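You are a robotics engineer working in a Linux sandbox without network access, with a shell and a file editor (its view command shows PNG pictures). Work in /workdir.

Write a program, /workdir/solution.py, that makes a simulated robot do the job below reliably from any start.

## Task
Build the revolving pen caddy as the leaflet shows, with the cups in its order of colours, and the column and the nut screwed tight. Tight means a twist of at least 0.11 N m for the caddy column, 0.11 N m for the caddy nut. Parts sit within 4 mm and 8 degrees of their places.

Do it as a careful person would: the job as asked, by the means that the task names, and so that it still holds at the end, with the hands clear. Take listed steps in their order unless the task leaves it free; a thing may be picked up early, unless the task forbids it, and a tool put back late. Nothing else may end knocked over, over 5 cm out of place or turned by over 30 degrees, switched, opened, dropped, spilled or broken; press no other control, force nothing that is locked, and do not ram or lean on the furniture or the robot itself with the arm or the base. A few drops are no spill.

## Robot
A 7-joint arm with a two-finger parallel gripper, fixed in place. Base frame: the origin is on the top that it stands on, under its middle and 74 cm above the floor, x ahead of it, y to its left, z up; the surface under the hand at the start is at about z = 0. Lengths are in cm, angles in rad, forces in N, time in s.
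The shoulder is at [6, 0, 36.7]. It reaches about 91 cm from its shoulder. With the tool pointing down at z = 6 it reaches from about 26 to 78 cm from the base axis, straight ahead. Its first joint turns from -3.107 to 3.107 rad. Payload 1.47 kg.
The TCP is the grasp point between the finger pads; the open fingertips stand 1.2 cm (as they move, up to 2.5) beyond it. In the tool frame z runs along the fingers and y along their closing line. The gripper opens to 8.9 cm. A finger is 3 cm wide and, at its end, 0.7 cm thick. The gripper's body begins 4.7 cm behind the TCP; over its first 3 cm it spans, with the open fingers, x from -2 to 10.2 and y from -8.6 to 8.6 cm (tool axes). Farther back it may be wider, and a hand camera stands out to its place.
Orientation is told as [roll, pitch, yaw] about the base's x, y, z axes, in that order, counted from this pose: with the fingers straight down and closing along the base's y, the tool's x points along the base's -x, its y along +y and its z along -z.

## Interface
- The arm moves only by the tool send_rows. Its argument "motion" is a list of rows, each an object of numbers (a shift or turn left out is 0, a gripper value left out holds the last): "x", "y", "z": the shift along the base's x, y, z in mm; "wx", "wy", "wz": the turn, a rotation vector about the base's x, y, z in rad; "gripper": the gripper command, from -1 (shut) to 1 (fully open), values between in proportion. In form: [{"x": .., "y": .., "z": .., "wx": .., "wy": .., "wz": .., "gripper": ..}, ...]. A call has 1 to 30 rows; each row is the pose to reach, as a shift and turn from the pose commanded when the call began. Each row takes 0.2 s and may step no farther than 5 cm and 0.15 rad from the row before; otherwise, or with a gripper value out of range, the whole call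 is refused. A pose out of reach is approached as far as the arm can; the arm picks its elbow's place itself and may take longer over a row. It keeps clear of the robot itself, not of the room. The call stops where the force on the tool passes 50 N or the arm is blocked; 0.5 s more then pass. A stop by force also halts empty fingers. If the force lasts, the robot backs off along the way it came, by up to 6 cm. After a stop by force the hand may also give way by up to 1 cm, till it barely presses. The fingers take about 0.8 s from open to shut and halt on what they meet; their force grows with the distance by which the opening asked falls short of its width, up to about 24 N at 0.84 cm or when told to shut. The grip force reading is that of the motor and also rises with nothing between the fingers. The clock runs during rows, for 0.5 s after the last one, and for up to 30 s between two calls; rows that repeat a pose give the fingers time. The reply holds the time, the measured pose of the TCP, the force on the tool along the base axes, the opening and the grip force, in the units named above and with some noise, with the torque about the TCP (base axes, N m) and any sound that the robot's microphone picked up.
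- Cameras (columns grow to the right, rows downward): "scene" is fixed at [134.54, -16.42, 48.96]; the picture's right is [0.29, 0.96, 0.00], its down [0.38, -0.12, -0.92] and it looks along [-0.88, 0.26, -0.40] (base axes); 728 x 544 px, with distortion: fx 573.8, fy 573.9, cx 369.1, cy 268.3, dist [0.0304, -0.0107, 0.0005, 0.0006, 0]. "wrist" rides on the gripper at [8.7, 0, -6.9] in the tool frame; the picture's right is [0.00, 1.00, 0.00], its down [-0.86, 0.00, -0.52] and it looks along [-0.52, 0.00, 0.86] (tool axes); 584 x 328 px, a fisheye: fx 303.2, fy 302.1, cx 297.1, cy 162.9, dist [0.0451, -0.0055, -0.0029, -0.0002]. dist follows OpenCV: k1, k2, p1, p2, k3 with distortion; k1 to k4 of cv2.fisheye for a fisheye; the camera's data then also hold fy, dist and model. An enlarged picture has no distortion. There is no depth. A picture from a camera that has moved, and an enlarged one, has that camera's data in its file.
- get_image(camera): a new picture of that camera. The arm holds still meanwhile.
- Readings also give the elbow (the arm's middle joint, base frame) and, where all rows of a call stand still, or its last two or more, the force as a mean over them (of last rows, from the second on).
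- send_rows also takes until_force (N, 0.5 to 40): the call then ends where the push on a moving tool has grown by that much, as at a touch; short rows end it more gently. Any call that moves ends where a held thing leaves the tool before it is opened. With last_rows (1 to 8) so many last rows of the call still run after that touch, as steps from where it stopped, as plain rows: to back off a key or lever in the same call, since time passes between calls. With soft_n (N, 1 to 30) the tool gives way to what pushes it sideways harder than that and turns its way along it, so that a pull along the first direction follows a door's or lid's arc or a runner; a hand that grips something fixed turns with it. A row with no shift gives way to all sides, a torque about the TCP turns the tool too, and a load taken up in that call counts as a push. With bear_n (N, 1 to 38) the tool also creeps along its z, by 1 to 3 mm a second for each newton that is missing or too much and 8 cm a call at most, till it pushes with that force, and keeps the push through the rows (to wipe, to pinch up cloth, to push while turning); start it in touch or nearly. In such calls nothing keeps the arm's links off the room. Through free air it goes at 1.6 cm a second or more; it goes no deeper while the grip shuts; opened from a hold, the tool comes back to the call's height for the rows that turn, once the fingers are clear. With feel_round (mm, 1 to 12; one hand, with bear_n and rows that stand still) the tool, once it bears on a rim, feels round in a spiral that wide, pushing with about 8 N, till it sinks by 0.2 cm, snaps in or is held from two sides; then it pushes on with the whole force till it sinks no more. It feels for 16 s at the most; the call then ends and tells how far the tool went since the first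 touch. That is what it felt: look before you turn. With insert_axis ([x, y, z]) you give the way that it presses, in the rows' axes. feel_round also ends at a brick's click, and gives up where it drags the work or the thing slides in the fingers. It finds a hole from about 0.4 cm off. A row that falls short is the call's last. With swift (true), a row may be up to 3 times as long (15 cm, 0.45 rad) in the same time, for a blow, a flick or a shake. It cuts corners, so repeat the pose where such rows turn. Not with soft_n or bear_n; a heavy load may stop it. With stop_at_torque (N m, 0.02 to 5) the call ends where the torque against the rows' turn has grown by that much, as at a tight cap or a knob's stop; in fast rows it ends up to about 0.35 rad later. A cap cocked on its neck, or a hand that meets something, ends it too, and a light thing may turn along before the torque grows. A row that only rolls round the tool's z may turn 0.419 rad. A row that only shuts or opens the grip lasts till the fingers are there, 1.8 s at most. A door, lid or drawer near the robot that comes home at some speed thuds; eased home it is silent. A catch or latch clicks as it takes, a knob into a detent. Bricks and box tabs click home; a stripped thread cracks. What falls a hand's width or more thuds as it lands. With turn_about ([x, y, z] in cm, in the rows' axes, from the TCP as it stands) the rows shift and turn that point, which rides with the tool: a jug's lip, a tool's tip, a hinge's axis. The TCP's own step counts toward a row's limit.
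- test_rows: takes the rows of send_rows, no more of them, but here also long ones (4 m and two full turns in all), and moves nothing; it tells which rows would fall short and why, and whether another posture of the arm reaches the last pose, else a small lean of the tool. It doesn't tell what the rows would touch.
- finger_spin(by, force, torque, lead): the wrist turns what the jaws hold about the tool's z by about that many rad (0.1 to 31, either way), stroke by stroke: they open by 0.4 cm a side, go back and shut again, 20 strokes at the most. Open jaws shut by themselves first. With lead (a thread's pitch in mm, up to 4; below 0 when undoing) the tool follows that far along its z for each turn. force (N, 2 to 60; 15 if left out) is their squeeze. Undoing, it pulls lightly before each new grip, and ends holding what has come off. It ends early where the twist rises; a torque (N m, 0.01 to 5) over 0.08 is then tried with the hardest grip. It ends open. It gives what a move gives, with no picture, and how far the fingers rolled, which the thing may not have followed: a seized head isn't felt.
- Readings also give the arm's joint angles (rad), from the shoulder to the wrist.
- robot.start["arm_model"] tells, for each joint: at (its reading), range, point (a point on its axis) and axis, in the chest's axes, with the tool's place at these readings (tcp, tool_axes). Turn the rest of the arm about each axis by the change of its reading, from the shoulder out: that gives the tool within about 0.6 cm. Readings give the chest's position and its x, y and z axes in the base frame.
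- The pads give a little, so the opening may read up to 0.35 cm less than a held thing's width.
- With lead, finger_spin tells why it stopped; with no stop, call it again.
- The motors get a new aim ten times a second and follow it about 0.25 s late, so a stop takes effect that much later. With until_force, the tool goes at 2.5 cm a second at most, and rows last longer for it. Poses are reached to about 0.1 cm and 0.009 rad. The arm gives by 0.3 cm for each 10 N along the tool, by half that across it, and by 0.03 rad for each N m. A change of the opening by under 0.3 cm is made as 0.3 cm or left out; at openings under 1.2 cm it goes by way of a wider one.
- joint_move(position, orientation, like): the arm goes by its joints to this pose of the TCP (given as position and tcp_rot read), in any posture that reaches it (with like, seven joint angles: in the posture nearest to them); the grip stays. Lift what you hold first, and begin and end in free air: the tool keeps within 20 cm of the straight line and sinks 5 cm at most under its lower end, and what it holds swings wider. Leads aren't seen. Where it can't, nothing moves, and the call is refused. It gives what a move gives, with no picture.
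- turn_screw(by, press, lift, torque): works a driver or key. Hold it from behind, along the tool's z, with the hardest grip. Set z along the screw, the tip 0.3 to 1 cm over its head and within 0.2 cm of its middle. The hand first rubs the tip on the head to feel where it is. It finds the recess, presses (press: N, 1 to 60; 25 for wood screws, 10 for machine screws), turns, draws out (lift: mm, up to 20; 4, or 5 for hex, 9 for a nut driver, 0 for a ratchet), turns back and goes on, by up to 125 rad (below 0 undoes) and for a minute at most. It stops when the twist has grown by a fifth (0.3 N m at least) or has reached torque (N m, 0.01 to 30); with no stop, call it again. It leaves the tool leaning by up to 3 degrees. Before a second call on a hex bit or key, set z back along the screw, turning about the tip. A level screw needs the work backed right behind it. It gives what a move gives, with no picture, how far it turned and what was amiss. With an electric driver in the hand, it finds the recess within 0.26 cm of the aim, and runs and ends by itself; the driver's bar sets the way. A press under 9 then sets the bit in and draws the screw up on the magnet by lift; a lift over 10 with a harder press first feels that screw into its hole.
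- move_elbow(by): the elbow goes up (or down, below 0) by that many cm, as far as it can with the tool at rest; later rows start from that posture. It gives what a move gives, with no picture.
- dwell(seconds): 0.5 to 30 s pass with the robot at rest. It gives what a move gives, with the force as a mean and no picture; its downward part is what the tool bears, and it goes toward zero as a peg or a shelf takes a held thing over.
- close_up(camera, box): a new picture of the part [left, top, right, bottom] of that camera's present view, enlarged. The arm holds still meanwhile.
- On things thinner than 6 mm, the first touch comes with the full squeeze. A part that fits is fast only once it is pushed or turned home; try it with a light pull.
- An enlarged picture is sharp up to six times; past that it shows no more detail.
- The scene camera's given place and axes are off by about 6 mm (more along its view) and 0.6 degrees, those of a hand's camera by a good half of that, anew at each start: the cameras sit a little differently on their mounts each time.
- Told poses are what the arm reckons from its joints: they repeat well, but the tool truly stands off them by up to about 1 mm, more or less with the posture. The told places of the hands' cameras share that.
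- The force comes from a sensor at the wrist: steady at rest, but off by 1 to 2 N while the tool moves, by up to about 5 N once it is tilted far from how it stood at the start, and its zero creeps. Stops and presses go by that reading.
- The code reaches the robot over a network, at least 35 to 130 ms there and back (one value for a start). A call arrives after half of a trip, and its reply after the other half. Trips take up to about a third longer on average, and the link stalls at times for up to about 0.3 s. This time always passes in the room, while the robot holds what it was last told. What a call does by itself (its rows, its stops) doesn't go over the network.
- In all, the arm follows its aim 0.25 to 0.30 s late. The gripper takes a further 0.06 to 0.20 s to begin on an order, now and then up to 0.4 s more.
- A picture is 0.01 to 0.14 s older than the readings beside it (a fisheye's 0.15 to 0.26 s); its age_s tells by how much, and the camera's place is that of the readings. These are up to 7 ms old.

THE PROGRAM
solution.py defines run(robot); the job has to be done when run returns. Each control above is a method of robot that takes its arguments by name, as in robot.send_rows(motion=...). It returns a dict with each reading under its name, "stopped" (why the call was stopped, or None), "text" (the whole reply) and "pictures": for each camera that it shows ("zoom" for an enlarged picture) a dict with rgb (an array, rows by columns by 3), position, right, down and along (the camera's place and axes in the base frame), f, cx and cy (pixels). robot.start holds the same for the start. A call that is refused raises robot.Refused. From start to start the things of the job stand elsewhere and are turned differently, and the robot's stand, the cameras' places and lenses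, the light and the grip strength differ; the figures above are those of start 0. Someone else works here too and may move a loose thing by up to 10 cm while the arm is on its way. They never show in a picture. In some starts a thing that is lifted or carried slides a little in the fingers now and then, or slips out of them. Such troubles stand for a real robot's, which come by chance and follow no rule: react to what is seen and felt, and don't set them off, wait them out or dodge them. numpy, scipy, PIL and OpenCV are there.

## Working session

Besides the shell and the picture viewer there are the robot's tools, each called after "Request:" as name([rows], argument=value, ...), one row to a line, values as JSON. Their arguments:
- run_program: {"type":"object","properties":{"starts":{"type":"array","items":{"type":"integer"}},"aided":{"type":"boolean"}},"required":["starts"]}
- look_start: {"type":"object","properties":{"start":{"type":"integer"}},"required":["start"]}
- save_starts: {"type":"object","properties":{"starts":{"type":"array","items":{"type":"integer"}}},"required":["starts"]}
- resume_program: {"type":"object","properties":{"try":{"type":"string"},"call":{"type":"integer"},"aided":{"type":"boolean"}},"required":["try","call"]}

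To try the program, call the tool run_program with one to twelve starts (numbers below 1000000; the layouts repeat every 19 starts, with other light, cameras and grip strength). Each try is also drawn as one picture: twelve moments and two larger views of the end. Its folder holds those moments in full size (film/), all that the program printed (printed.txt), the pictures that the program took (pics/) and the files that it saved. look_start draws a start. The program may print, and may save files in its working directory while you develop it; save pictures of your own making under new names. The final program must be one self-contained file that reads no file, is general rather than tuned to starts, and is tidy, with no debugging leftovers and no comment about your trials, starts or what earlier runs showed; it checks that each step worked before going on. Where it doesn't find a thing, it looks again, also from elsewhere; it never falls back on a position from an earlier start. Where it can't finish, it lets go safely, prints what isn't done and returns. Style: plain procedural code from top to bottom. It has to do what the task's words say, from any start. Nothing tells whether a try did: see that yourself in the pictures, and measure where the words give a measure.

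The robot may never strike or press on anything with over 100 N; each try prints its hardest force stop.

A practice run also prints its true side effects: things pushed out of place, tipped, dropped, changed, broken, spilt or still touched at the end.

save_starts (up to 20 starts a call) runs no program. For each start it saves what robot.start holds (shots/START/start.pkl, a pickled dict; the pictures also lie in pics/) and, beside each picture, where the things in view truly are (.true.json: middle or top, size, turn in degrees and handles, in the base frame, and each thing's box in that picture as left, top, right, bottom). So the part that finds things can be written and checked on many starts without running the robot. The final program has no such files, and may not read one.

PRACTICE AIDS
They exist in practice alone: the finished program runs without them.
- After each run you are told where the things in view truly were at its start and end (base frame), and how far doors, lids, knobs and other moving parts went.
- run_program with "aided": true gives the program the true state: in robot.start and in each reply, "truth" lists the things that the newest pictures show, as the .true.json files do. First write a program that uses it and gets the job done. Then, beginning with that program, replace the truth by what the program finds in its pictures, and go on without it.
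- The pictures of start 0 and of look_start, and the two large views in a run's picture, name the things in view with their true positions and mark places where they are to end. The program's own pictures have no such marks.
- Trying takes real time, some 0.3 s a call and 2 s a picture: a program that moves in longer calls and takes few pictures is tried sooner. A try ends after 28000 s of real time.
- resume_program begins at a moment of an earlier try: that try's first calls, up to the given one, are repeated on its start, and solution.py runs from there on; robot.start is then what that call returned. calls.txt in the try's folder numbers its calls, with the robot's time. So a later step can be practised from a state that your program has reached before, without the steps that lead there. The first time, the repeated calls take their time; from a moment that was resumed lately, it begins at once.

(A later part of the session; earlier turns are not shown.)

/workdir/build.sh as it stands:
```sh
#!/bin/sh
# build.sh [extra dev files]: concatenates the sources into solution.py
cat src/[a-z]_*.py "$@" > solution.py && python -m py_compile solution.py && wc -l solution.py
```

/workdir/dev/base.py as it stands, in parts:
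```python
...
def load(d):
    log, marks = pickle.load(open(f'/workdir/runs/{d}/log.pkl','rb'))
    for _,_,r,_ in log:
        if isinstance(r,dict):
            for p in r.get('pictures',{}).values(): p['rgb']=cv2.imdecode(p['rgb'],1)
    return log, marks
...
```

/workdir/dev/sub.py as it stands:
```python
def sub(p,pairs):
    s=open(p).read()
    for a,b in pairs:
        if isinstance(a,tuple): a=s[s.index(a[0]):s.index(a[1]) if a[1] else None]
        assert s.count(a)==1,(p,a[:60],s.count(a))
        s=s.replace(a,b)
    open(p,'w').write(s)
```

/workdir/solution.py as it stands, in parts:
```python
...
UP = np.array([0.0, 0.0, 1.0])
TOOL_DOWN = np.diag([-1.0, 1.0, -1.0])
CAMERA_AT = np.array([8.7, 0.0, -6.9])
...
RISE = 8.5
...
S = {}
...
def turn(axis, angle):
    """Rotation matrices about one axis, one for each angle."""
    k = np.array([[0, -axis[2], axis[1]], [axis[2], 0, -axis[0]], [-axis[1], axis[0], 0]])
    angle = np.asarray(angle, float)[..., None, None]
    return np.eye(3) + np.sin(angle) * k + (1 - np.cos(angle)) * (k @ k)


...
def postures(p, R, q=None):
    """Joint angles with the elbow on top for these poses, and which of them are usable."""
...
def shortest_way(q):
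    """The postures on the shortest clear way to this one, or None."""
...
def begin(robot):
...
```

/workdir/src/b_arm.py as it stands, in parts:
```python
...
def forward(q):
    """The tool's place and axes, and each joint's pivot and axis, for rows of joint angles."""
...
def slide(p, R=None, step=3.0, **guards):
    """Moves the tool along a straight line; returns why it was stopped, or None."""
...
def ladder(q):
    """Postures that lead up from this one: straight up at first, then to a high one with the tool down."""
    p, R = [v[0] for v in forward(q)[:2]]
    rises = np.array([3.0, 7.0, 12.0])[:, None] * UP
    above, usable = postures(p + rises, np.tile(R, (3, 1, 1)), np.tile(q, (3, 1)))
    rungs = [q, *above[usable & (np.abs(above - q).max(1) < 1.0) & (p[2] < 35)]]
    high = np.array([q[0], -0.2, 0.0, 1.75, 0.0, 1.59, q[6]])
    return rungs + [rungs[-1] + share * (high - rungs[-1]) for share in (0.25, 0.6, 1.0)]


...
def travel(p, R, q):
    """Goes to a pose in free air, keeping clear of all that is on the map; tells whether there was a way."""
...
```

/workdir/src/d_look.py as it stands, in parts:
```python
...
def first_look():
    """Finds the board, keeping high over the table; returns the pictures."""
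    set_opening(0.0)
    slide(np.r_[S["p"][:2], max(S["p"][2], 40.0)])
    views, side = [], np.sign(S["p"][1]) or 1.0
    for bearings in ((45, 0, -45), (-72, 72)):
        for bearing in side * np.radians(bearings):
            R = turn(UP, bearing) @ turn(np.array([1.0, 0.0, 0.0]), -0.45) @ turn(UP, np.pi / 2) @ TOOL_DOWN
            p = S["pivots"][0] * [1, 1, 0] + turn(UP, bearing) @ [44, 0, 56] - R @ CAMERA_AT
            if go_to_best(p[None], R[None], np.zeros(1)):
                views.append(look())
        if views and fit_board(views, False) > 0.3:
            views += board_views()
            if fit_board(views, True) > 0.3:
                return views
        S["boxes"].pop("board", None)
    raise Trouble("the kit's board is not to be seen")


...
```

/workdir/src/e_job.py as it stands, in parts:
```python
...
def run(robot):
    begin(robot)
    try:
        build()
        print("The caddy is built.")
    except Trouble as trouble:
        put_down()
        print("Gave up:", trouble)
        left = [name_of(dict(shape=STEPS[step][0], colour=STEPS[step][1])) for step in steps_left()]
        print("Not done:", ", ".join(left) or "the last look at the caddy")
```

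```bash
cd /workdir && cat > dev/t_first.py <<'EOF'
import pickle,sys,os,numpy as np
exec(open('solution.py').read())
class R0:
    Refused=ValueError
ns=sorted((int(n) for n in os.listdir('shots')),key=lambda n:(n%19,n))
for n in ns:
    r=R0(); r.start=pickle.load(open(f'shots/{n}/start.pkl','rb'))
    begin(r)
    p0,q0=S['p'],S['q']
    q,u=postures(np.r_[S['p'][:2],max(40.,S['p'][2])],S['R'],S['q'][None])
    S['q']=q[0]; S['p']=np.r_[S['p'][:2],40.]; S['opening']=0.0
    side=np.sign(S['p'][1]) or 1.0
    res=''
    for bearing in side*np.radians((45,0,-45)):
        R = turn(UP, bearing) @ turn(np.array([1.0, 0.0, 0.0]), -0.45) @ turn(UP, np.pi / 2) @ TOOL_DOWN
        p = S["pivots"][0] * [1, 1, 0] + turn(UP, bearing) @ [44, 0, 56] - R @ CAMERA_AT
        q,u=postures(p[None],R[None])
        w=shortest_way(q[0]); res+='-' if w is None else str(len(w))
    print(n%19,n,p0.round(0),np.round(r.start['tcp_rot'],1),q0.round(1),res)
EOF
python dev/t_first.py
```

```text
0 0 [35. 39. 29.] [ 0.  0. -0.] [ 0.8  0.1  0.1  2.  -0.   1.  -2.2] 222
0 209 [46.  5. 28.] [-0.  0.  0.] [ 1.5 -0.6 -1.2  2.3 -0.6  1.1 -2.5] 222
0 228 [28. 26. 33.] [ 0.  0. -0.] [ 0.7 -0.5  0.1  2.5  0.1  1.1 -2.3] 222
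0 247 [42. 33. 33.] [0. 0. 0.] [ 0.6  0.1  0.1  2.  -0.   1.1 -2.4] 222
0 266 [ 41. -22.  36.] [0. 0. 0.] [-1.  -0.2  0.4  2.2  0.1  1.2  2.5] 222
1 1 [28. 25. 28.] [0. 0. 0.] [ 0.7 -0.4  0.1  2.6  0.1  1.  -2.4] 222
1 210 [39. 12. 36.] [0. 0. 0.] [ 1.3 -0.6 -0.8  2.3 -0.4  1.3 -2.4] 222
1 229 [ 47. -22.  31.] [ 0. -0.  0.] [-0.5 -0.  -0.   2.1  0.   1.   2.6] 222
1 248 [30. 44. 32.] [0. 0. 0.] [ 1.   0.1  0.1  1.9 -0.   1.1 -2.1] 222
1 267 [31. 24. 28.] [0. 0. 0.] [ 0.8 -0.4 -0.   2.5 -0.   1.  -2.4] 222
2 2 [45. -9. 28.] [-0.  0.  0.] [-1.8 -1.   1.3  2.3  0.9  1.4  2.2] 222
2 211 [38. 29. 29.] [ 0. -0. -0.] [ 0.6 -0.1  0.1  2.2  0.   1.  -2.4] 222
2 230 [47. -0. 32.] [ 0.  0. -0.] [-1.6  0.8  1.9  2.2 -0.8  1.4 -2.5] ---
2 249 [23. 44. 35.] [0. 0. 0.] [ 1.1 -0.   0.1  2.   0.   1.2 -1.9] 222
2 268 [33. 40. 25.] [0. 0. 0.] [ 0.9  0.1  0.1  2.1 -0.   0.9 -2.2] 222
3 3 [34. 37. 25.] [0. 0. 0.] [ 0.8  0.1  0.1  2.2 -0.   0.9 -2.2] 222
3 212 [43. 32. 32.] [0. 0. 0.] [ 0.6  0.1  0.1  2.  -0.   1.1 -2.4] 222
3 231 [ 41. -22.  35.] [ 0.  0. -0.] [-0.7 -0.2  0.2  2.2  0.   1.2  2.6] 222
3 250 [32. 42. 34.] [0. 0. 0.] [ 0.9  0.1  0.1  1.9 -0.   1.2 -2.1] 222
3 269 [ 47. -22.  26.] [ 0.  0. -0.] [-0.6  0.1  0.1  2.2 -0.   0.9  2.6] 222
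4 4 [44. 31. 36.] [0. 0. 0.] [ 0.6  0.   0.1  1.9 -0.   1.2 -2.5] 222
4 213 [44. 30. 30.] [ 0.  0. -0.] [ 0.5  0.1  0.2  2.  -0.   1.  -2.4] 222
4 232 [20. 36. 35.] [0. 0. 0.] [ 1.1 -0.3  0.1  2.3  0.   1.2 -2. ] 222
4 251 [46. 15. 35.] [0. 0. 0.] [ 1.7 -0.5 -1.2  2.1 -0.5  1.3 -2.4] 222
4 270 [32. 30. 27.] [ 0. -0.  0.] [ 0.7 -0.2  0.1  2.4  0.   0.9 -2.3] 222
5 5 [17. 49. 36.] [0. 0. 0.] [ 1.2  0.1  0.1  1.8 -0.   1.2 -1.8] 222
5 214 [19. 43. 27.] [0. 0. 0.] [ 1.2 -0.   0.1  2.2  0.   0.9 -1.9] 222
5 233 [10. 38. 31.] [0. 0. 0.] [ 1.4 -0.3  0.1  2.4  0.   1.  -1.7] 222
5 252 [14. 37. 28.] [0. 0. 0.] [ 1.2 -0.3  0.1  2.4  0.   1.  -1.8] 222
5 271 [34. 15. 31.] [0. 0. 0.] [ 1.  -0.5 -0.4  2.6 -0.2  1.1 -2.4] 222
6 6 [46. -5. 32.] [0. 0. 0.] [-1.6 -0.9  1.2  2.2  0.8  1.4  2.3] 222
6 101 [46.  1. 31.] [ 0.  0. -0.] [-1.6  0.9  1.9  2.3 -0.8  1.4 -2.5] ---
6 215 [25. 30. 33.] [ 0.  0. -0.] [ 0.9 -0.4  0.1  2.4  0.1  1.1 -2.2] 222
6 234 [25. 37. 26.] [ 0.  0. -0.] [ 1.  -0.1  0.1  2.4  0.   0.9 -2.1] 222
6 253 [ 45. -12.  29.] [0. 0. 0.] [-1.8 -0.9  1.3  2.3  0.9  1.4  2.1] 222
6 272 [50. 13. 27.] [ 0.  0. -0.] [-1.2  0.5  1.6  2.1 -0.6  1.1 -2.4] 222
7 7 [42. -2. 31.] [0. 0. 0.] [ 0.9 -0.5 -0.9  2.4 -0.4  1.1 -2.8] 222
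7 216 [46.  4. 30.] [ 0.  0. -0.] [ 1.5 -0.6 -1.2  2.3 -0.7  1.2 -2.5] 222
7 235 [ 44. -14.  29.] [-0. -0.  0.] [-1.9 -0.9  1.3  2.3  0.9  1.4  2.1] 222
7 254 [ 44. -14.  35.] [0. 0. 0.] [-1.9 -0.9  1.2  2.2  0.8  1.5  2.1] 222
7 273 [42.  9. 32.] [0. 0. 0.] [ 1.6 -0.8 -1.1  2.3 -0.7  1.3 -2.3] 222
8 8 [33. 24. 29.] [0. 0. 0.] [ 0.7 -0.3 -0.   2.5 -0.   1.  -2.4] 222
8 217 [34. 40. 28.] [0. 0. 0.] [ 0.9  0.1  0.1  2.1 -0.   1.  -2.2] 222
8 236 [ 49. -21.  30.] [0. 0. 0.] [-0.4  0.1 -0.1  2.1  0.   1.   2.7] 222
8 255 [46.  2. 34.] [0. 0. 0.] [ 1.6  1.1 -2.   2.1  0.9  1.7  2.4] ---
8 274 [ 48. -21.  32.] [ 0.  0. -0.] [-0.5  0.  -0.   2.1  0.   1.1  2.7] 222
9 9 [46. -6. 28.] [ 0. -0.  0.] [-1.7 -0.9  1.3  2.3  0.9  1.4  2.3] 222
9 218 [ 44. -16.  35.] [0. 0. 0.] [-0.9 -0.3  0.5  2.2  0.1  1.2  2.6] 222
9 237 [ 45. -11.  29.] [0. 0. 0.] [-1.8 -0.9  1.3  2.3  0.9  1.4  2.2] 222
9 256 [ 30. -22.  31.] [-0.  0.  0.] [-0.8 -0.5  0.1  2.5  0.   1.1  2.4] 222
9 275 [ 29. -40.  31.] [0. 0. 0.] [-1.1 -0.   0.   2.1  0.   1.   2.1] 222
10 10 [38. 11. 35.] [0. 0. 0.] [ 1.2 -0.6 -0.7  2.4 -0.4  1.3 -2.4] 222
10 200 [ 43. -17.  31.] [0. 0. 0.] [-0.8 -0.2  0.3  2.3  0.1  1.   2.7] 222
10 219 [46. -2. 30.] [0. 0. 0.] [ 1.5  1.  -1.9  2.2  1.   1.5  2.3] ---
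10 238 [ 45. -11.  36.] [0. 0. 0.] [-1.8 -0.8  1.1  2.1  0.7  1.5  2.2] 222
10 257 [26. 38. 29.] [0. 0. 0.] [ 1.  -0.1  0.1  2.3  0.   1.  -2.1] 222
10 276 [42. 33. 32.] [-0.  0.  0.] [ 0.6  0.1  0.1  2.  -0.   1.1 -2.4] 222
11 11 [11. 36. 29.] [-0.  0.  0.] [ 1.3 -0.3  0.1  2.5  0.   1.  -1.8] 222
11 201 [47. 25. 28.] [0. 0. 0.] [ 0.2  0.1  0.4  2.1 -0.   1.  -2.6] 222
11 220 [33. 28. 26.] [0. 0. 0.] [ 0.7 -0.2  0.1  2.4  0.   0.9 -2.4] 222
11 239 [28. 29. 25.] [0. 0. 0.] [ 0.8 -0.3  0.1  2.5  0.   0.9 -2.2] 222
11 258 [46.  4. 31.] [0. 0. 0.] [ 1.5 -0.7 -1.2  2.3 -0.7  1.3 -2.5] 222
11 277 [41. 12. 35.] [0. 0. 0.] [ 1.3 -0.5 -0.8  2.3 -0.4  1.2 -2.5] 222
12 12 [34. 27. 27.] [0. 0. 0.] [ 0.7 -0.2  0.1  2.4  0.   0.9 -2.4] 222
12 202 [31. 37. 29.] [0. 0. 0.] [ 0.9 -0.   0.1  2.2  0.   1.  -2.2] 222
12 221 [37. 14. 29.] [ 0. -0.  0.] [ 1.1 -0.5 -0.6  2.6 -0.3  1.  -2.5] 222
12 240 [52.  0. 31.] [ 0.  0. -0.] [-1.5  0.6  1.7  2.1 -0.7  1.2 -2.6] 222
12 259 [41. 34. 34.] [0. 0. 0.] [ 0.6  0.1  0.1  1.9 -0.   1.1 -2.4] 222
12 278 [41. 15. 30.] [0. 0. 0.] [ 1.3 -0.4 -0.8  2.4 -0.3  1.  -2.5] 222
13 13 [38.  9. 36.] [ 0. -0.  0.] [ 1.2 -0.7 -0.8  2.4 -0.5  1.4 -2.4] 222
13 203 [46.  1. 29.] [0. 0. 0.] [ 1.3 -0.5 -1.2  2.3 -0.5  1.1 -2.7] 222
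13 222 [30. 39. 27.] [0. 0. 0.] [ 0.9  0.   0.1  2.2  0.   0.9 -2.1] 222
13 241 [18. 46. 32.] [-0. -0.  0.] [ 1.2  0.   0.1  2.  -0.   1.1 -1.8] 222
13 260 [46. -9. 32.] [-0. -0.  0.] [-1.8 -0.9  1.2  2.2  0.9  1.5  2.2] 222
13 279 [46.  0. 29.] [0. 0. 0.] [ 1.3 -0.5 -1.2  2.3 -0.5  1.1 -2.7] 222
14 14 [45. -9. 35.] [0. 0. 0.] [-1.7 -0.9  1.1  2.2  0.8  1.5  2.3] 222
14 204 [ 32. -33.  29.] [0. 0. 0.] [-1.  -0.1  0.1  2.3  0.   1.   2.2] 222
14 223 [ 23. -42.  30.] [0. 0. 0.] [-1.2 -0.   0.   2.2  0.   1.   1.9] 222
14 242 [ 17. -36.  31.] [0. 0. 0.] [-1.4 -0.3  0.1  2.4  0.   1.   1.8] 222
14 261 [ 45. -11.  30.] [0. 0. 0.] [-1.8 -0.9  1.2  2.2  0.9  1.4  2.2] 222
15 15 [46.  8. 32.] [ 0.  0. -0.] [ 1.6 -0.7 -1.2  2.2 -0.6  1.3 -2.4] 222
15 205 [31. 30. 34.] [0. 0. 0.] [ 0.8 -0.3  0.1  2.3  0.   1.1 -2.3] 222
15 224 [ 49. -21.  28.] [-0. -0.  0.] [-0.4  0.1 -0.   2.1  0.   1.   2.7] 222
15 243 [ 45. -10.  32.] [0. 0. 0.] [-1.8 -0.9  1.2  2.2  0.9  1.4  2.2] 222
15 262 [26. 26. 26.] [0. 0. 0.] [ 0.8 -0.4  0.1  2.6  0.1  0.9 -2.3] 222
16 16 [36. 13. 32.] [0. 0. 0.] [ 1.  -0.5 -0.5  2.5 -0.3  1.1 -2.5] 222
16 206 [26. 37. 35.] [0. 0. 0.] [ 0.9 -0.2  0.1  2.2  0.   1.1 -2.1] 222
16 225 [47. 26. 29.] [0. 0. 0.] [ 0.2  0.1  0.4  2.1 -0.   1.  -2.6] 222
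16 244 [45. 10. 31.] [0. 0. 0.] [ 1.6 -0.6 -1.2  2.3 -0.6  1.2 -2.4] 222
16 263 [33. 38. 26.] [0. 0. 0.] [ 0.9  0.1  0.1  2.2 -0.   0.9 -2.2] 222
17 17 [35. 34. 26.] [0. 0. 0.] [ 0.8  0.   0.1  2.2 -0.   0.9 -2.3] 222
17 207 [45.  9. 31.] [-0.  0.  0.] [ 1.6 -0.6 -1.2  2.3 -0.6  1.2 -2.4] 222
17 226 [49.  2. 35.] [0. 0. 0.] [ 1.6 -0.6 -1.2  2.1 -0.6  1.4 -2.6] 222
17 245 [46.  4. 27.] [0. 0. 0.] [ 1.5 -0.6 -1.3  2.3 -0.6  1.1 -2.6] 222
17 264 [ 33. -19.  32.] [0. 0. 0.] [-0.9 -0.5  0.3  2.5  0.1  1.1  2.4] 222
18 18 [20. 42. 35.] [ 0.  0. -0.] [ 1.1 -0.1  0.1  2.1  0.   1.2 -1.9] 222
18 208 [ 49. -14.  27.] [ 0.  0. -0.] [-0.3 -0.   0.   2.2  0.   0.9  2.8] 222
18 227 [44. 14. 30.] [-0.  0.  0.] [ 1.6 -0.5 -1.2  2.3 -0.5  1.1 -2.4] 222
18 246 [46. -1. 27.] [-0.  0.  0.] [ 1.4 -0.7 -1.3  2.3 -0.7  1.2 -2.6] 222
18 265 [43. 32. 35.] [0. 0. 0.] [ 0.6  0.   0.1  1.9 -0.   1.2 -2.4] 222
```

```bash
cd /workdir && cat > /tmp/e.py <<'EOF'
exec(open('dev/sub.py').read())
sub('src/b_arm.py',[("""    high = np.array([q[0], -0.2, 0.0, 1.75, 0.0, 1.59, q[6]])""",
"""    high = np.array([q[0], -0.2 * np.cos(q[2]), q[2], 1.75, 0.0, 1.59, q[6]])""")])
sub('src/d_look.py',[("""    slide(np.r_[S["p"][:2], max(S["p"][2], 40.0)])""","""    slide(np.r_[S["p"][:2], np.clip(S["p"][2] + 4, 40, 52)])""")])
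EOF
python /tmp/e.py && ./build.sh && cat > dev/t_first.py <<'EOF'
import pickle,sys,os,numpy as np
exec(open('solution.py').read())
class R0:
    Refused=ValueError
ns=sorted((int(n) for n in os.listdir('shots')),key=lambda n:(n%19,n))
cams=[]
for n in ns:
    r=R0(); r.start=pickle.load(open(f'shots/{n}/start.pkl','rb'))
    begin(r)
    w=r.start['pictures']['wrist']
    cams.append([n,*((np.array(w['position'])-S['p'])@S['R']),*(np.array(w['along'])@S['R']),w['f'],w['fy'],w['cx'],w['cy'],*w['dist'],*w['rgb'].shape[:2],w['model']=='fisheye',S['opening'],*r.start['chest position'],*w['rgb'].reshape(-1,3).mean(0)])
    p0,q0=S['p'],S['q']
    q,u=postures(np.r_[S['p'][:2],max(40.,S['p'][2]+4)],S['R'],S['q'][None])
    S['q']=q[0]; S['p']=np.r_[S['p'][:2],40.]; S['opening']=0.0
    side=np.sign(S['p'][1]) or 1.0
    res=[]
    for bearing in side*np.radians((45,0,-45)):
        R = turn(UP, bearing) @ turn(np.array([1.0, 0.0, 0.0]), -0.45) @ turn(UP, np.pi / 2) @ TOOL_DOWN
        p = S["pivots"][0] * [1, 1, 0] + turn(UP, bearing) @ [44, 0, 56] - R @ CAMERA_AT
        q,u=postures(p[None],R[None])
        w=shortest_way(q[0])
        if w is None: res.append(None); continue
        qs=np.vstack([a+(b-a)*np.linspace(0,1,30)[:,None] for a,b in zip(w,w[1:])])
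        pp,RR,piv,_=forward(qs)
        res.append((len(w),round(pp[:,2].min(),1),round(piv[:,3,2].min(),1)))
    if abs(q0[2])>1.25 or None in res or res[0][0]>2: print(n%19,n,p0.round(0),q0.round(1),res)
c=np.array(cams,float); np.set_printoptions(suppress=True,linewidth=200)
print(c.min(0).round(3)); print(c.max(0).round(3))
EOF
python dev/t_first.py
```

```text
1928 solution.py
2 2 [45. -9. 28.] [-1.8 -1.   1.3  2.3  0.9  1.4  2.2] [(2, np.float64(40.0), np.float64(60.5)), (2, np.float64(40.0), np.float64(60.5)), (2, np.float64(40.0), np.float64(60.5))]
2 230 [47. -0. 32.] [-1.6  0.8  1.9  2.2 -0.8  1.4 -2.5] [(4, np.float64(31.7), np.float64(59.0)), (4, np.float64(31.7), np.float64(59.0)), (3, np.float64(36.3), np.float64(59.0))]
6 101 [46.  1. 31.] [-1.6  0.9  1.9  2.3 -0.8  1.4 -2.5] [(3, np.float64(35.9), np.float64(58.1)), (3, np.float64(35.9), np.float64(58.1)), (4, np.float64(31.9), np.float64(58.1))]
6 253 [ 45. -12.  29.] [-1.8 -0.9  1.3  2.3  0.9  1.4  2.1] [(2, np.float64(40.0), np.float64(59.9)), (2, np.float64(40.0), np.float64(59.9)), (2, np.float64(40.0), np.float64(59.9))]
6 272 [50. 13. 27.] [-1.2  0.5  1.6  2.1 -0.6  1.1 -2.4] [(2, np.float64(34.1), np.float64(63.9)), (2, np.float64(34.1), np.float64(63.9)), (2, np.float64(34.1), np.float64(63.9))]
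7 235 [ 44. -14.  29.] [-1.9 -0.9  1.3  2.3  0.9  1.4  2.1] [(2, np.float64(40.0), np.float64(60.4)), (2, np.float64(40.0), np.float64(60.4)), (2, np.float64(40.0), np.float64(60.4))]
8 255 [46.  2. 34.] [ 1.6  1.1 -2.   2.1  0.9  1.7  2.4] [(3, np.float64(35.9), np.float64(55.6)), (3, np.float64(35.9), np.float64(55.6)), (3, np.float64(35.9), np.float64(55.6))]
9 9 [46. -6. 28.] [-1.7 -0.9  1.3  2.3  0.9  1.4  2.3] [(2, np.float64(40.0), np.float64(60.4)), (2, np.float64(40.0), np.float64(60.4)), (2, np.float64(40.0), np.float64(60.4))]
9 237 [ 45. -11.  29.] [-1.8 -0.9  1.3  2.3  0.9  1.4  2.2] [(2, np.float64(40.0), np.float64(60.3)), (2, np.float64(40.0), np.float64(60.3)), (2, np.float64(40.0), np.float64(60.3))]
10 219 [46. -2. 30.] [ 1.5  1.  -1.9  2.2  1.   1.5  2.3] [(3, np.float64(36.5), np.float64(59.0)), (4, np.float64(31.8), np.float64(59.0)), (4, np.float64(31.8), np.float64(59.0))]
12 240 [52.  0. 31.] [-1.5  0.6  1.7  2.1 -0.7  1.2 -2.6] [(2, np.float64(34.6), np.float64(64.2)), (2, np.float64(34.6), np.float64(64.2)), (2, np.float64(34.6), np.float64(64.2))]
17 245 [46.  4. 27.] [ 1.5 -0.6 -1.3  2.3 -0.6  1.1 -2.6] [(2, np.float64(40.0), np.float64(58.2)), (2, np.float64(40.0), np.float64(58.2)), (2, np.float64(40.0), np.float64(58.2))]
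18 246 [46. -1. 27.] [ 1.4 -0.7 -1.3  2.3 -0.7  1.2 -2.6] [(2, np.float64(40.0), np.float64(57.7)), (2, np.float64(40.0), np.float64(57.7)), (2, np.float64(40.0), np.float64(57.7))]
[  0.      8.56   -0.107  -6.95   -0.519  -0.003   0.855 303.2   302.1   297.1   162.9     0.045  -0.006  -0.003  -0.    328.    584.      1.      8.87   -0.16   -0.02   36.68   64.088  64.695
  61.702]
[279.      8.83    0.121  -6.86   -0.515   0.002   0.857 303.2   302.1   297.1   162.9     0.045  -0.006  -0.003  -0.    328.    584.      1.      8.9     0.02    0.03   36.72  126.356 132.674
 136.882]
```

```bash
cd /workdir; cat dev/tail.py; grep -n -i "stop\|force" runs/017_start105/calls.txt | head; sed -n 100,112p runs/017_start105/calls.txt; ls runs/017_start105/pics | head -8;  ls runs/017_start105/pics | wc -l; cat runs/017_start105/pics/050_*.json | head -c 900
```

```text
# ---- development only: records the replies
import pickle as _pickle, time as _time, traceback as _tb
np.set_printoptions(precision=2, suppress=True, linewidth=200)
_LOG, _SNAP, _EV, _GRID = [], {}, [], {}
def _ev(*a):
    _EV.append('%4d ' % (len(_LOG) - 1) + ' '.join(('%.2f' % x if isinstance(x, float) else str(x)) for x in a))
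def _strip(p): return {k: v for k, v in p.items() if k != 'views'} if p else p
def _desc(p): return '%s p%s t%.0f' % (name_of(p), p['p'], angle_between(p['a'], UP)) if isinstance(p, dict) else p
class _Rec:
    def __init__(self, robot):
        self._r, self.start, self.Refused = robot, robot.start, robot.Refused
        _LOG.append(('start', {}, robot.start, 0))
    def __getattr__(self, name):
        def call(**kw):
            try:
                r = getattr(self._r, name)(**kw)
            except self.Refused as e:
                _LOG.append((name, kw, str(e), _time.process_time())); _ev('REFUSED', name, str(e)[:200]); raise
            keep = dict(r, pictures={c: dict(p, rgb=None) for c, p in r.get('pictures', {}).items()})
            _LOG.append((name, kw, keep, _time.process_time()))
            if name in ('get_image', 'close_up'):
                s = {k: (v.copy() if hasattr(v, 'copy') else v) for k, v in S.items() if k not in ('robot', 'clutter')}
                s.update(parts=[_strip(p) for p in S['parts']], held=_strip(S['held']))
                _SNAP[len(_LOG) - 1] = s
            if r.get('stopped') and 'as much as was asked' not in r['stopped']: _ev('STOP', name, r['stopped'][:200])
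            if r.get('sound') or 'sound' in r.get('text', ''): _ev('SOUND', r.get('sound') or r['text'][r['text'].index('sound'):][:90])
            return r
        return call
def _watch(name, say):
    f = globals()[name]
    def g(*a, **k):
        r = f(*a, **k); m = say(r, *a)
        if m is not None: _ev(name, *m)
        return r
    globals()[name] = g
_watch('measure', lambda r, p: (_desc(r), 'moved', middle_of(r) - middle_of(p)))
_watch('inspect', lambda r, p, o: (_desc(p), '->', _desc(r)))
_watch('grip', lambda r, p, s: (name_of(p), 'step', r[1], 'w', S['opening'], 'tilt', angle_between(S['R'][:, 2], -UP), 'held', S['held']['p'], S['held']['a']))
_watch('measure_held', lambda r, v: (S['held']['p'], S['held']['a'], float(support(in_room(S['held']), [v], False, S['built'], .03)[0])))
_watch('refit_caddy', lambda r, *a: (r, S['base'], np.array(list(S['spins'].values())), _last[0], _last[1]))
_watch('lower', lambda r, g, a: (name_of(g), height_over(g), r))
_watch('screw_down', lambda r, g: (r, height_over(g), S['p'] - S['base']))
_sup, _last = support, [0, 0, 0]
def support(p, *a, **k):
    r = _sup(p, *a, **k); _last[:] = float(r[0]), r[1], p; return r
_watch('is_seated', lambda r, s, v: (name_of(place_of(s)), bool(r), _last[0], _last[1], _last[2]['p'] - place_of(s)['p']))
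_watch('is_between_fingers', lambda r, p: (bool(r), _last[0], _last[1], _last[2]['p'] - p['p']))
_watch('follow', lambda r, q: (S['q'] - q,))
_watch("push_clear", lambda r, p: (_desc(p), r, S["p"]))
_watch('survey', lambda r, v: (len(S['parts']), 'missing', missing_parts()))
_watch('travel', lambda r, *a: None if r else ('FAILED', a[0]))
def _init(self, m):
    Exception.__init__(self, m); _ev('TROUBLE', m)
Trouble.__init__ = _init
_la, _n = look_again, [0]
def look_again():
    _n[0] += 1
    if _n[0] > _MAX_TROUBLES: raise RuntimeError('dev limit')
    _la()
_MAX_TROUBLES = 7
_run = run
def run(robot):
    try:
        _run(_Rec(robot))
    except Exception as e:
        _ev(_tb.format_exc()); print(repr(e)[:200])
    finally:
        _LOG[0] = ('start', {}, dict(robot.start), 0)
        _pickle.dump((_LOG, _SNAP, np.float16(S['clutter'])), open('log2.pkl', 'wb'))
        open('events.txt', 'w').write('\n'.join(_EV) + '\n')
        print('done', len(S['done']), 'calls', len(_LOG), 'cpu', round(_time.process_time()))
100 182.6 s send_rows
101 183.8 s dwell
102 183.9 s close_up
103 186.3 s joint_move
104 187.5 s dwell
105 187.6 s close_up
106 188.7 s send_rows
107 192.8 s send_rows
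108 193.9 s dwell
109 194.0 s close_up
110 195.3 s send_rows
111 196.4 s dwell
112 198.3 s send_rows
000_scene.json
000_scene.png
000_wrist.json
000_wrist.png
006_wrist.json
006_wrist.png
009_wrist.json
009_wrist.png
218cat: 'runs/017_start105/pics/050_*.json': No such file or directory
```

View /workdir/runs/017_start100/film.png

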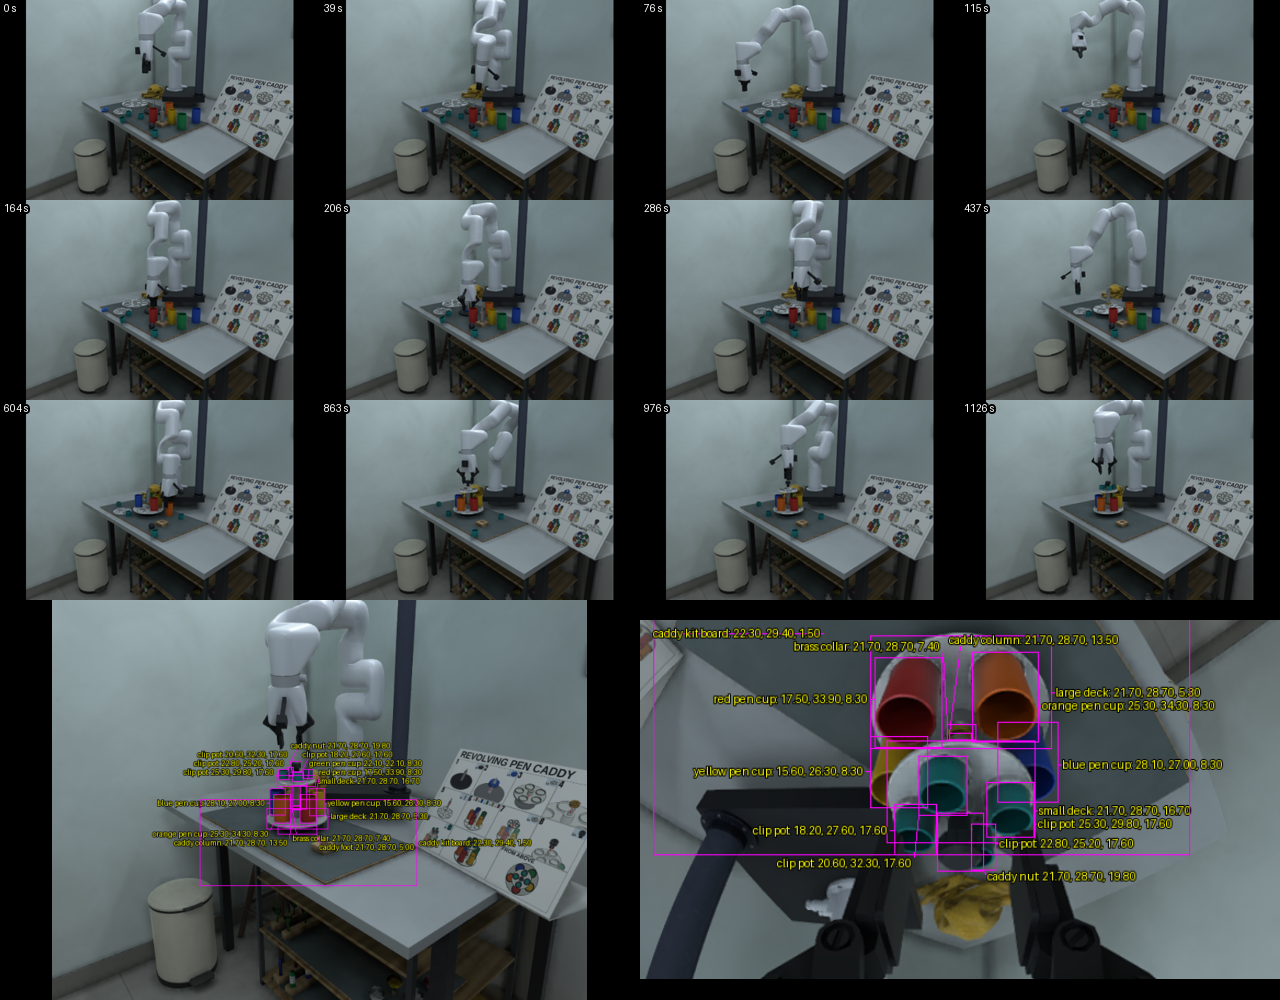

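```bash
cd /workdir && cat > /tmp/e.py <<'EOF'
exec(open('dev/sub.py').read())
sub('src/e_job.py',[("""def run(robot):
""","""def withdraw():
    \"\"\"Takes the hand up and away from the work.\"\"\"
    high = ladder(S["q"])[-1]
    with contextlib.suppress(Trouble, S["robot"].Refused):
        if not travel(*[v[0] for v in forward(high)[:2]], high):
            slide(S["p"] + RISE * UP, step=0.5, until_force=5)


def run(robot):
"""),("""        print("Not done:", ", ".join(left) or "the last look at the caddy")
""","""        print("Not done:", ", ".join(left) or "the last look at the caddy")
    withdraw()
""")])
EOF
python /tmp/e.py && grep -n -B3 -A3 "pictures$" solution.py | head -20; tail -c 300 src/b_arm.py | cat -A | tail -5; head -3 src/c_eye.py | cat -A; cat build.sh; ./build.sh dev/tail.py; tail -n 22 src/e_job.py
```

```text
483-
484-
485-
486:# ---------------------------------------------------------------- pictures
487-
488-def camera_of(view):
489-    """The camera's place and its axes as rows, put right by what is known of the hand camera's mount."""
--
623-    return view["colour map"]
624-
625-
626:# ---------------------------------------------------------------- fitting parts to pictures
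627-
628-def thickness(cylinders, eye, points, beyond=0.0):
629-    """How much material lies on the rays from the eye to the points, and so far beyond them."""
    S["posts"] = np.array([[6, 0, 27, 0, 0, 1, 6.8, 17], [0, 0, 3.3, 0, 0, 1, 13, 3.3],$
                           [-10, 17.5, 60, 0, 0, 1, 3.5, 50]], float)$
    load_arm(robot.start)$
    note(robot.start)$
$
$
$
# ---------------------------------------------------------------- pictures$
#!/bin/sh
# build.sh [extra dev files]: concatenates the sources into solution.py
cat src/[a-z]_*.py "$@" > solution.py && python -m py_compile solution.py && wc -l solution.py
2010 solution.py
    raise Trouble("the work does not get on")


def withdraw():
    """Takes the hand up and away from the work."""
    high = ladder(S["q"])[-1]
    with contextlib.suppress(Trouble, S["robot"].Refused):
        if not travel(*[v[0] for v in forward(high)[:2]], high):
            slide(S["p"] + RISE * UP, step=0.5, until_force=5)


def run(robot):
    begin(robot)
    try:
        build()
        print("The caddy is built.")
    except Trouble as trouble:
        put_down()
        print("Gave up:", trouble)
        left = [name_of(dict(shape=STEPS[step][0], colour=STEPS[step][1])) for step in steps_left()]
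        print("Not done:", ", ".join(left) or "the last look at the caddy")
    withdraw()
```

```bash
cd /workdir && sed -i '${/^$/d}' src/b_arm.py && ./build.sh dev/tail.py && sed -n 481,487p solution.py
```

```text
2009 solution.py
    load_arm(robot.start)
    note(robot.start)


# ---------------------------------------------------------------- pictures

def camera_of(view):
```

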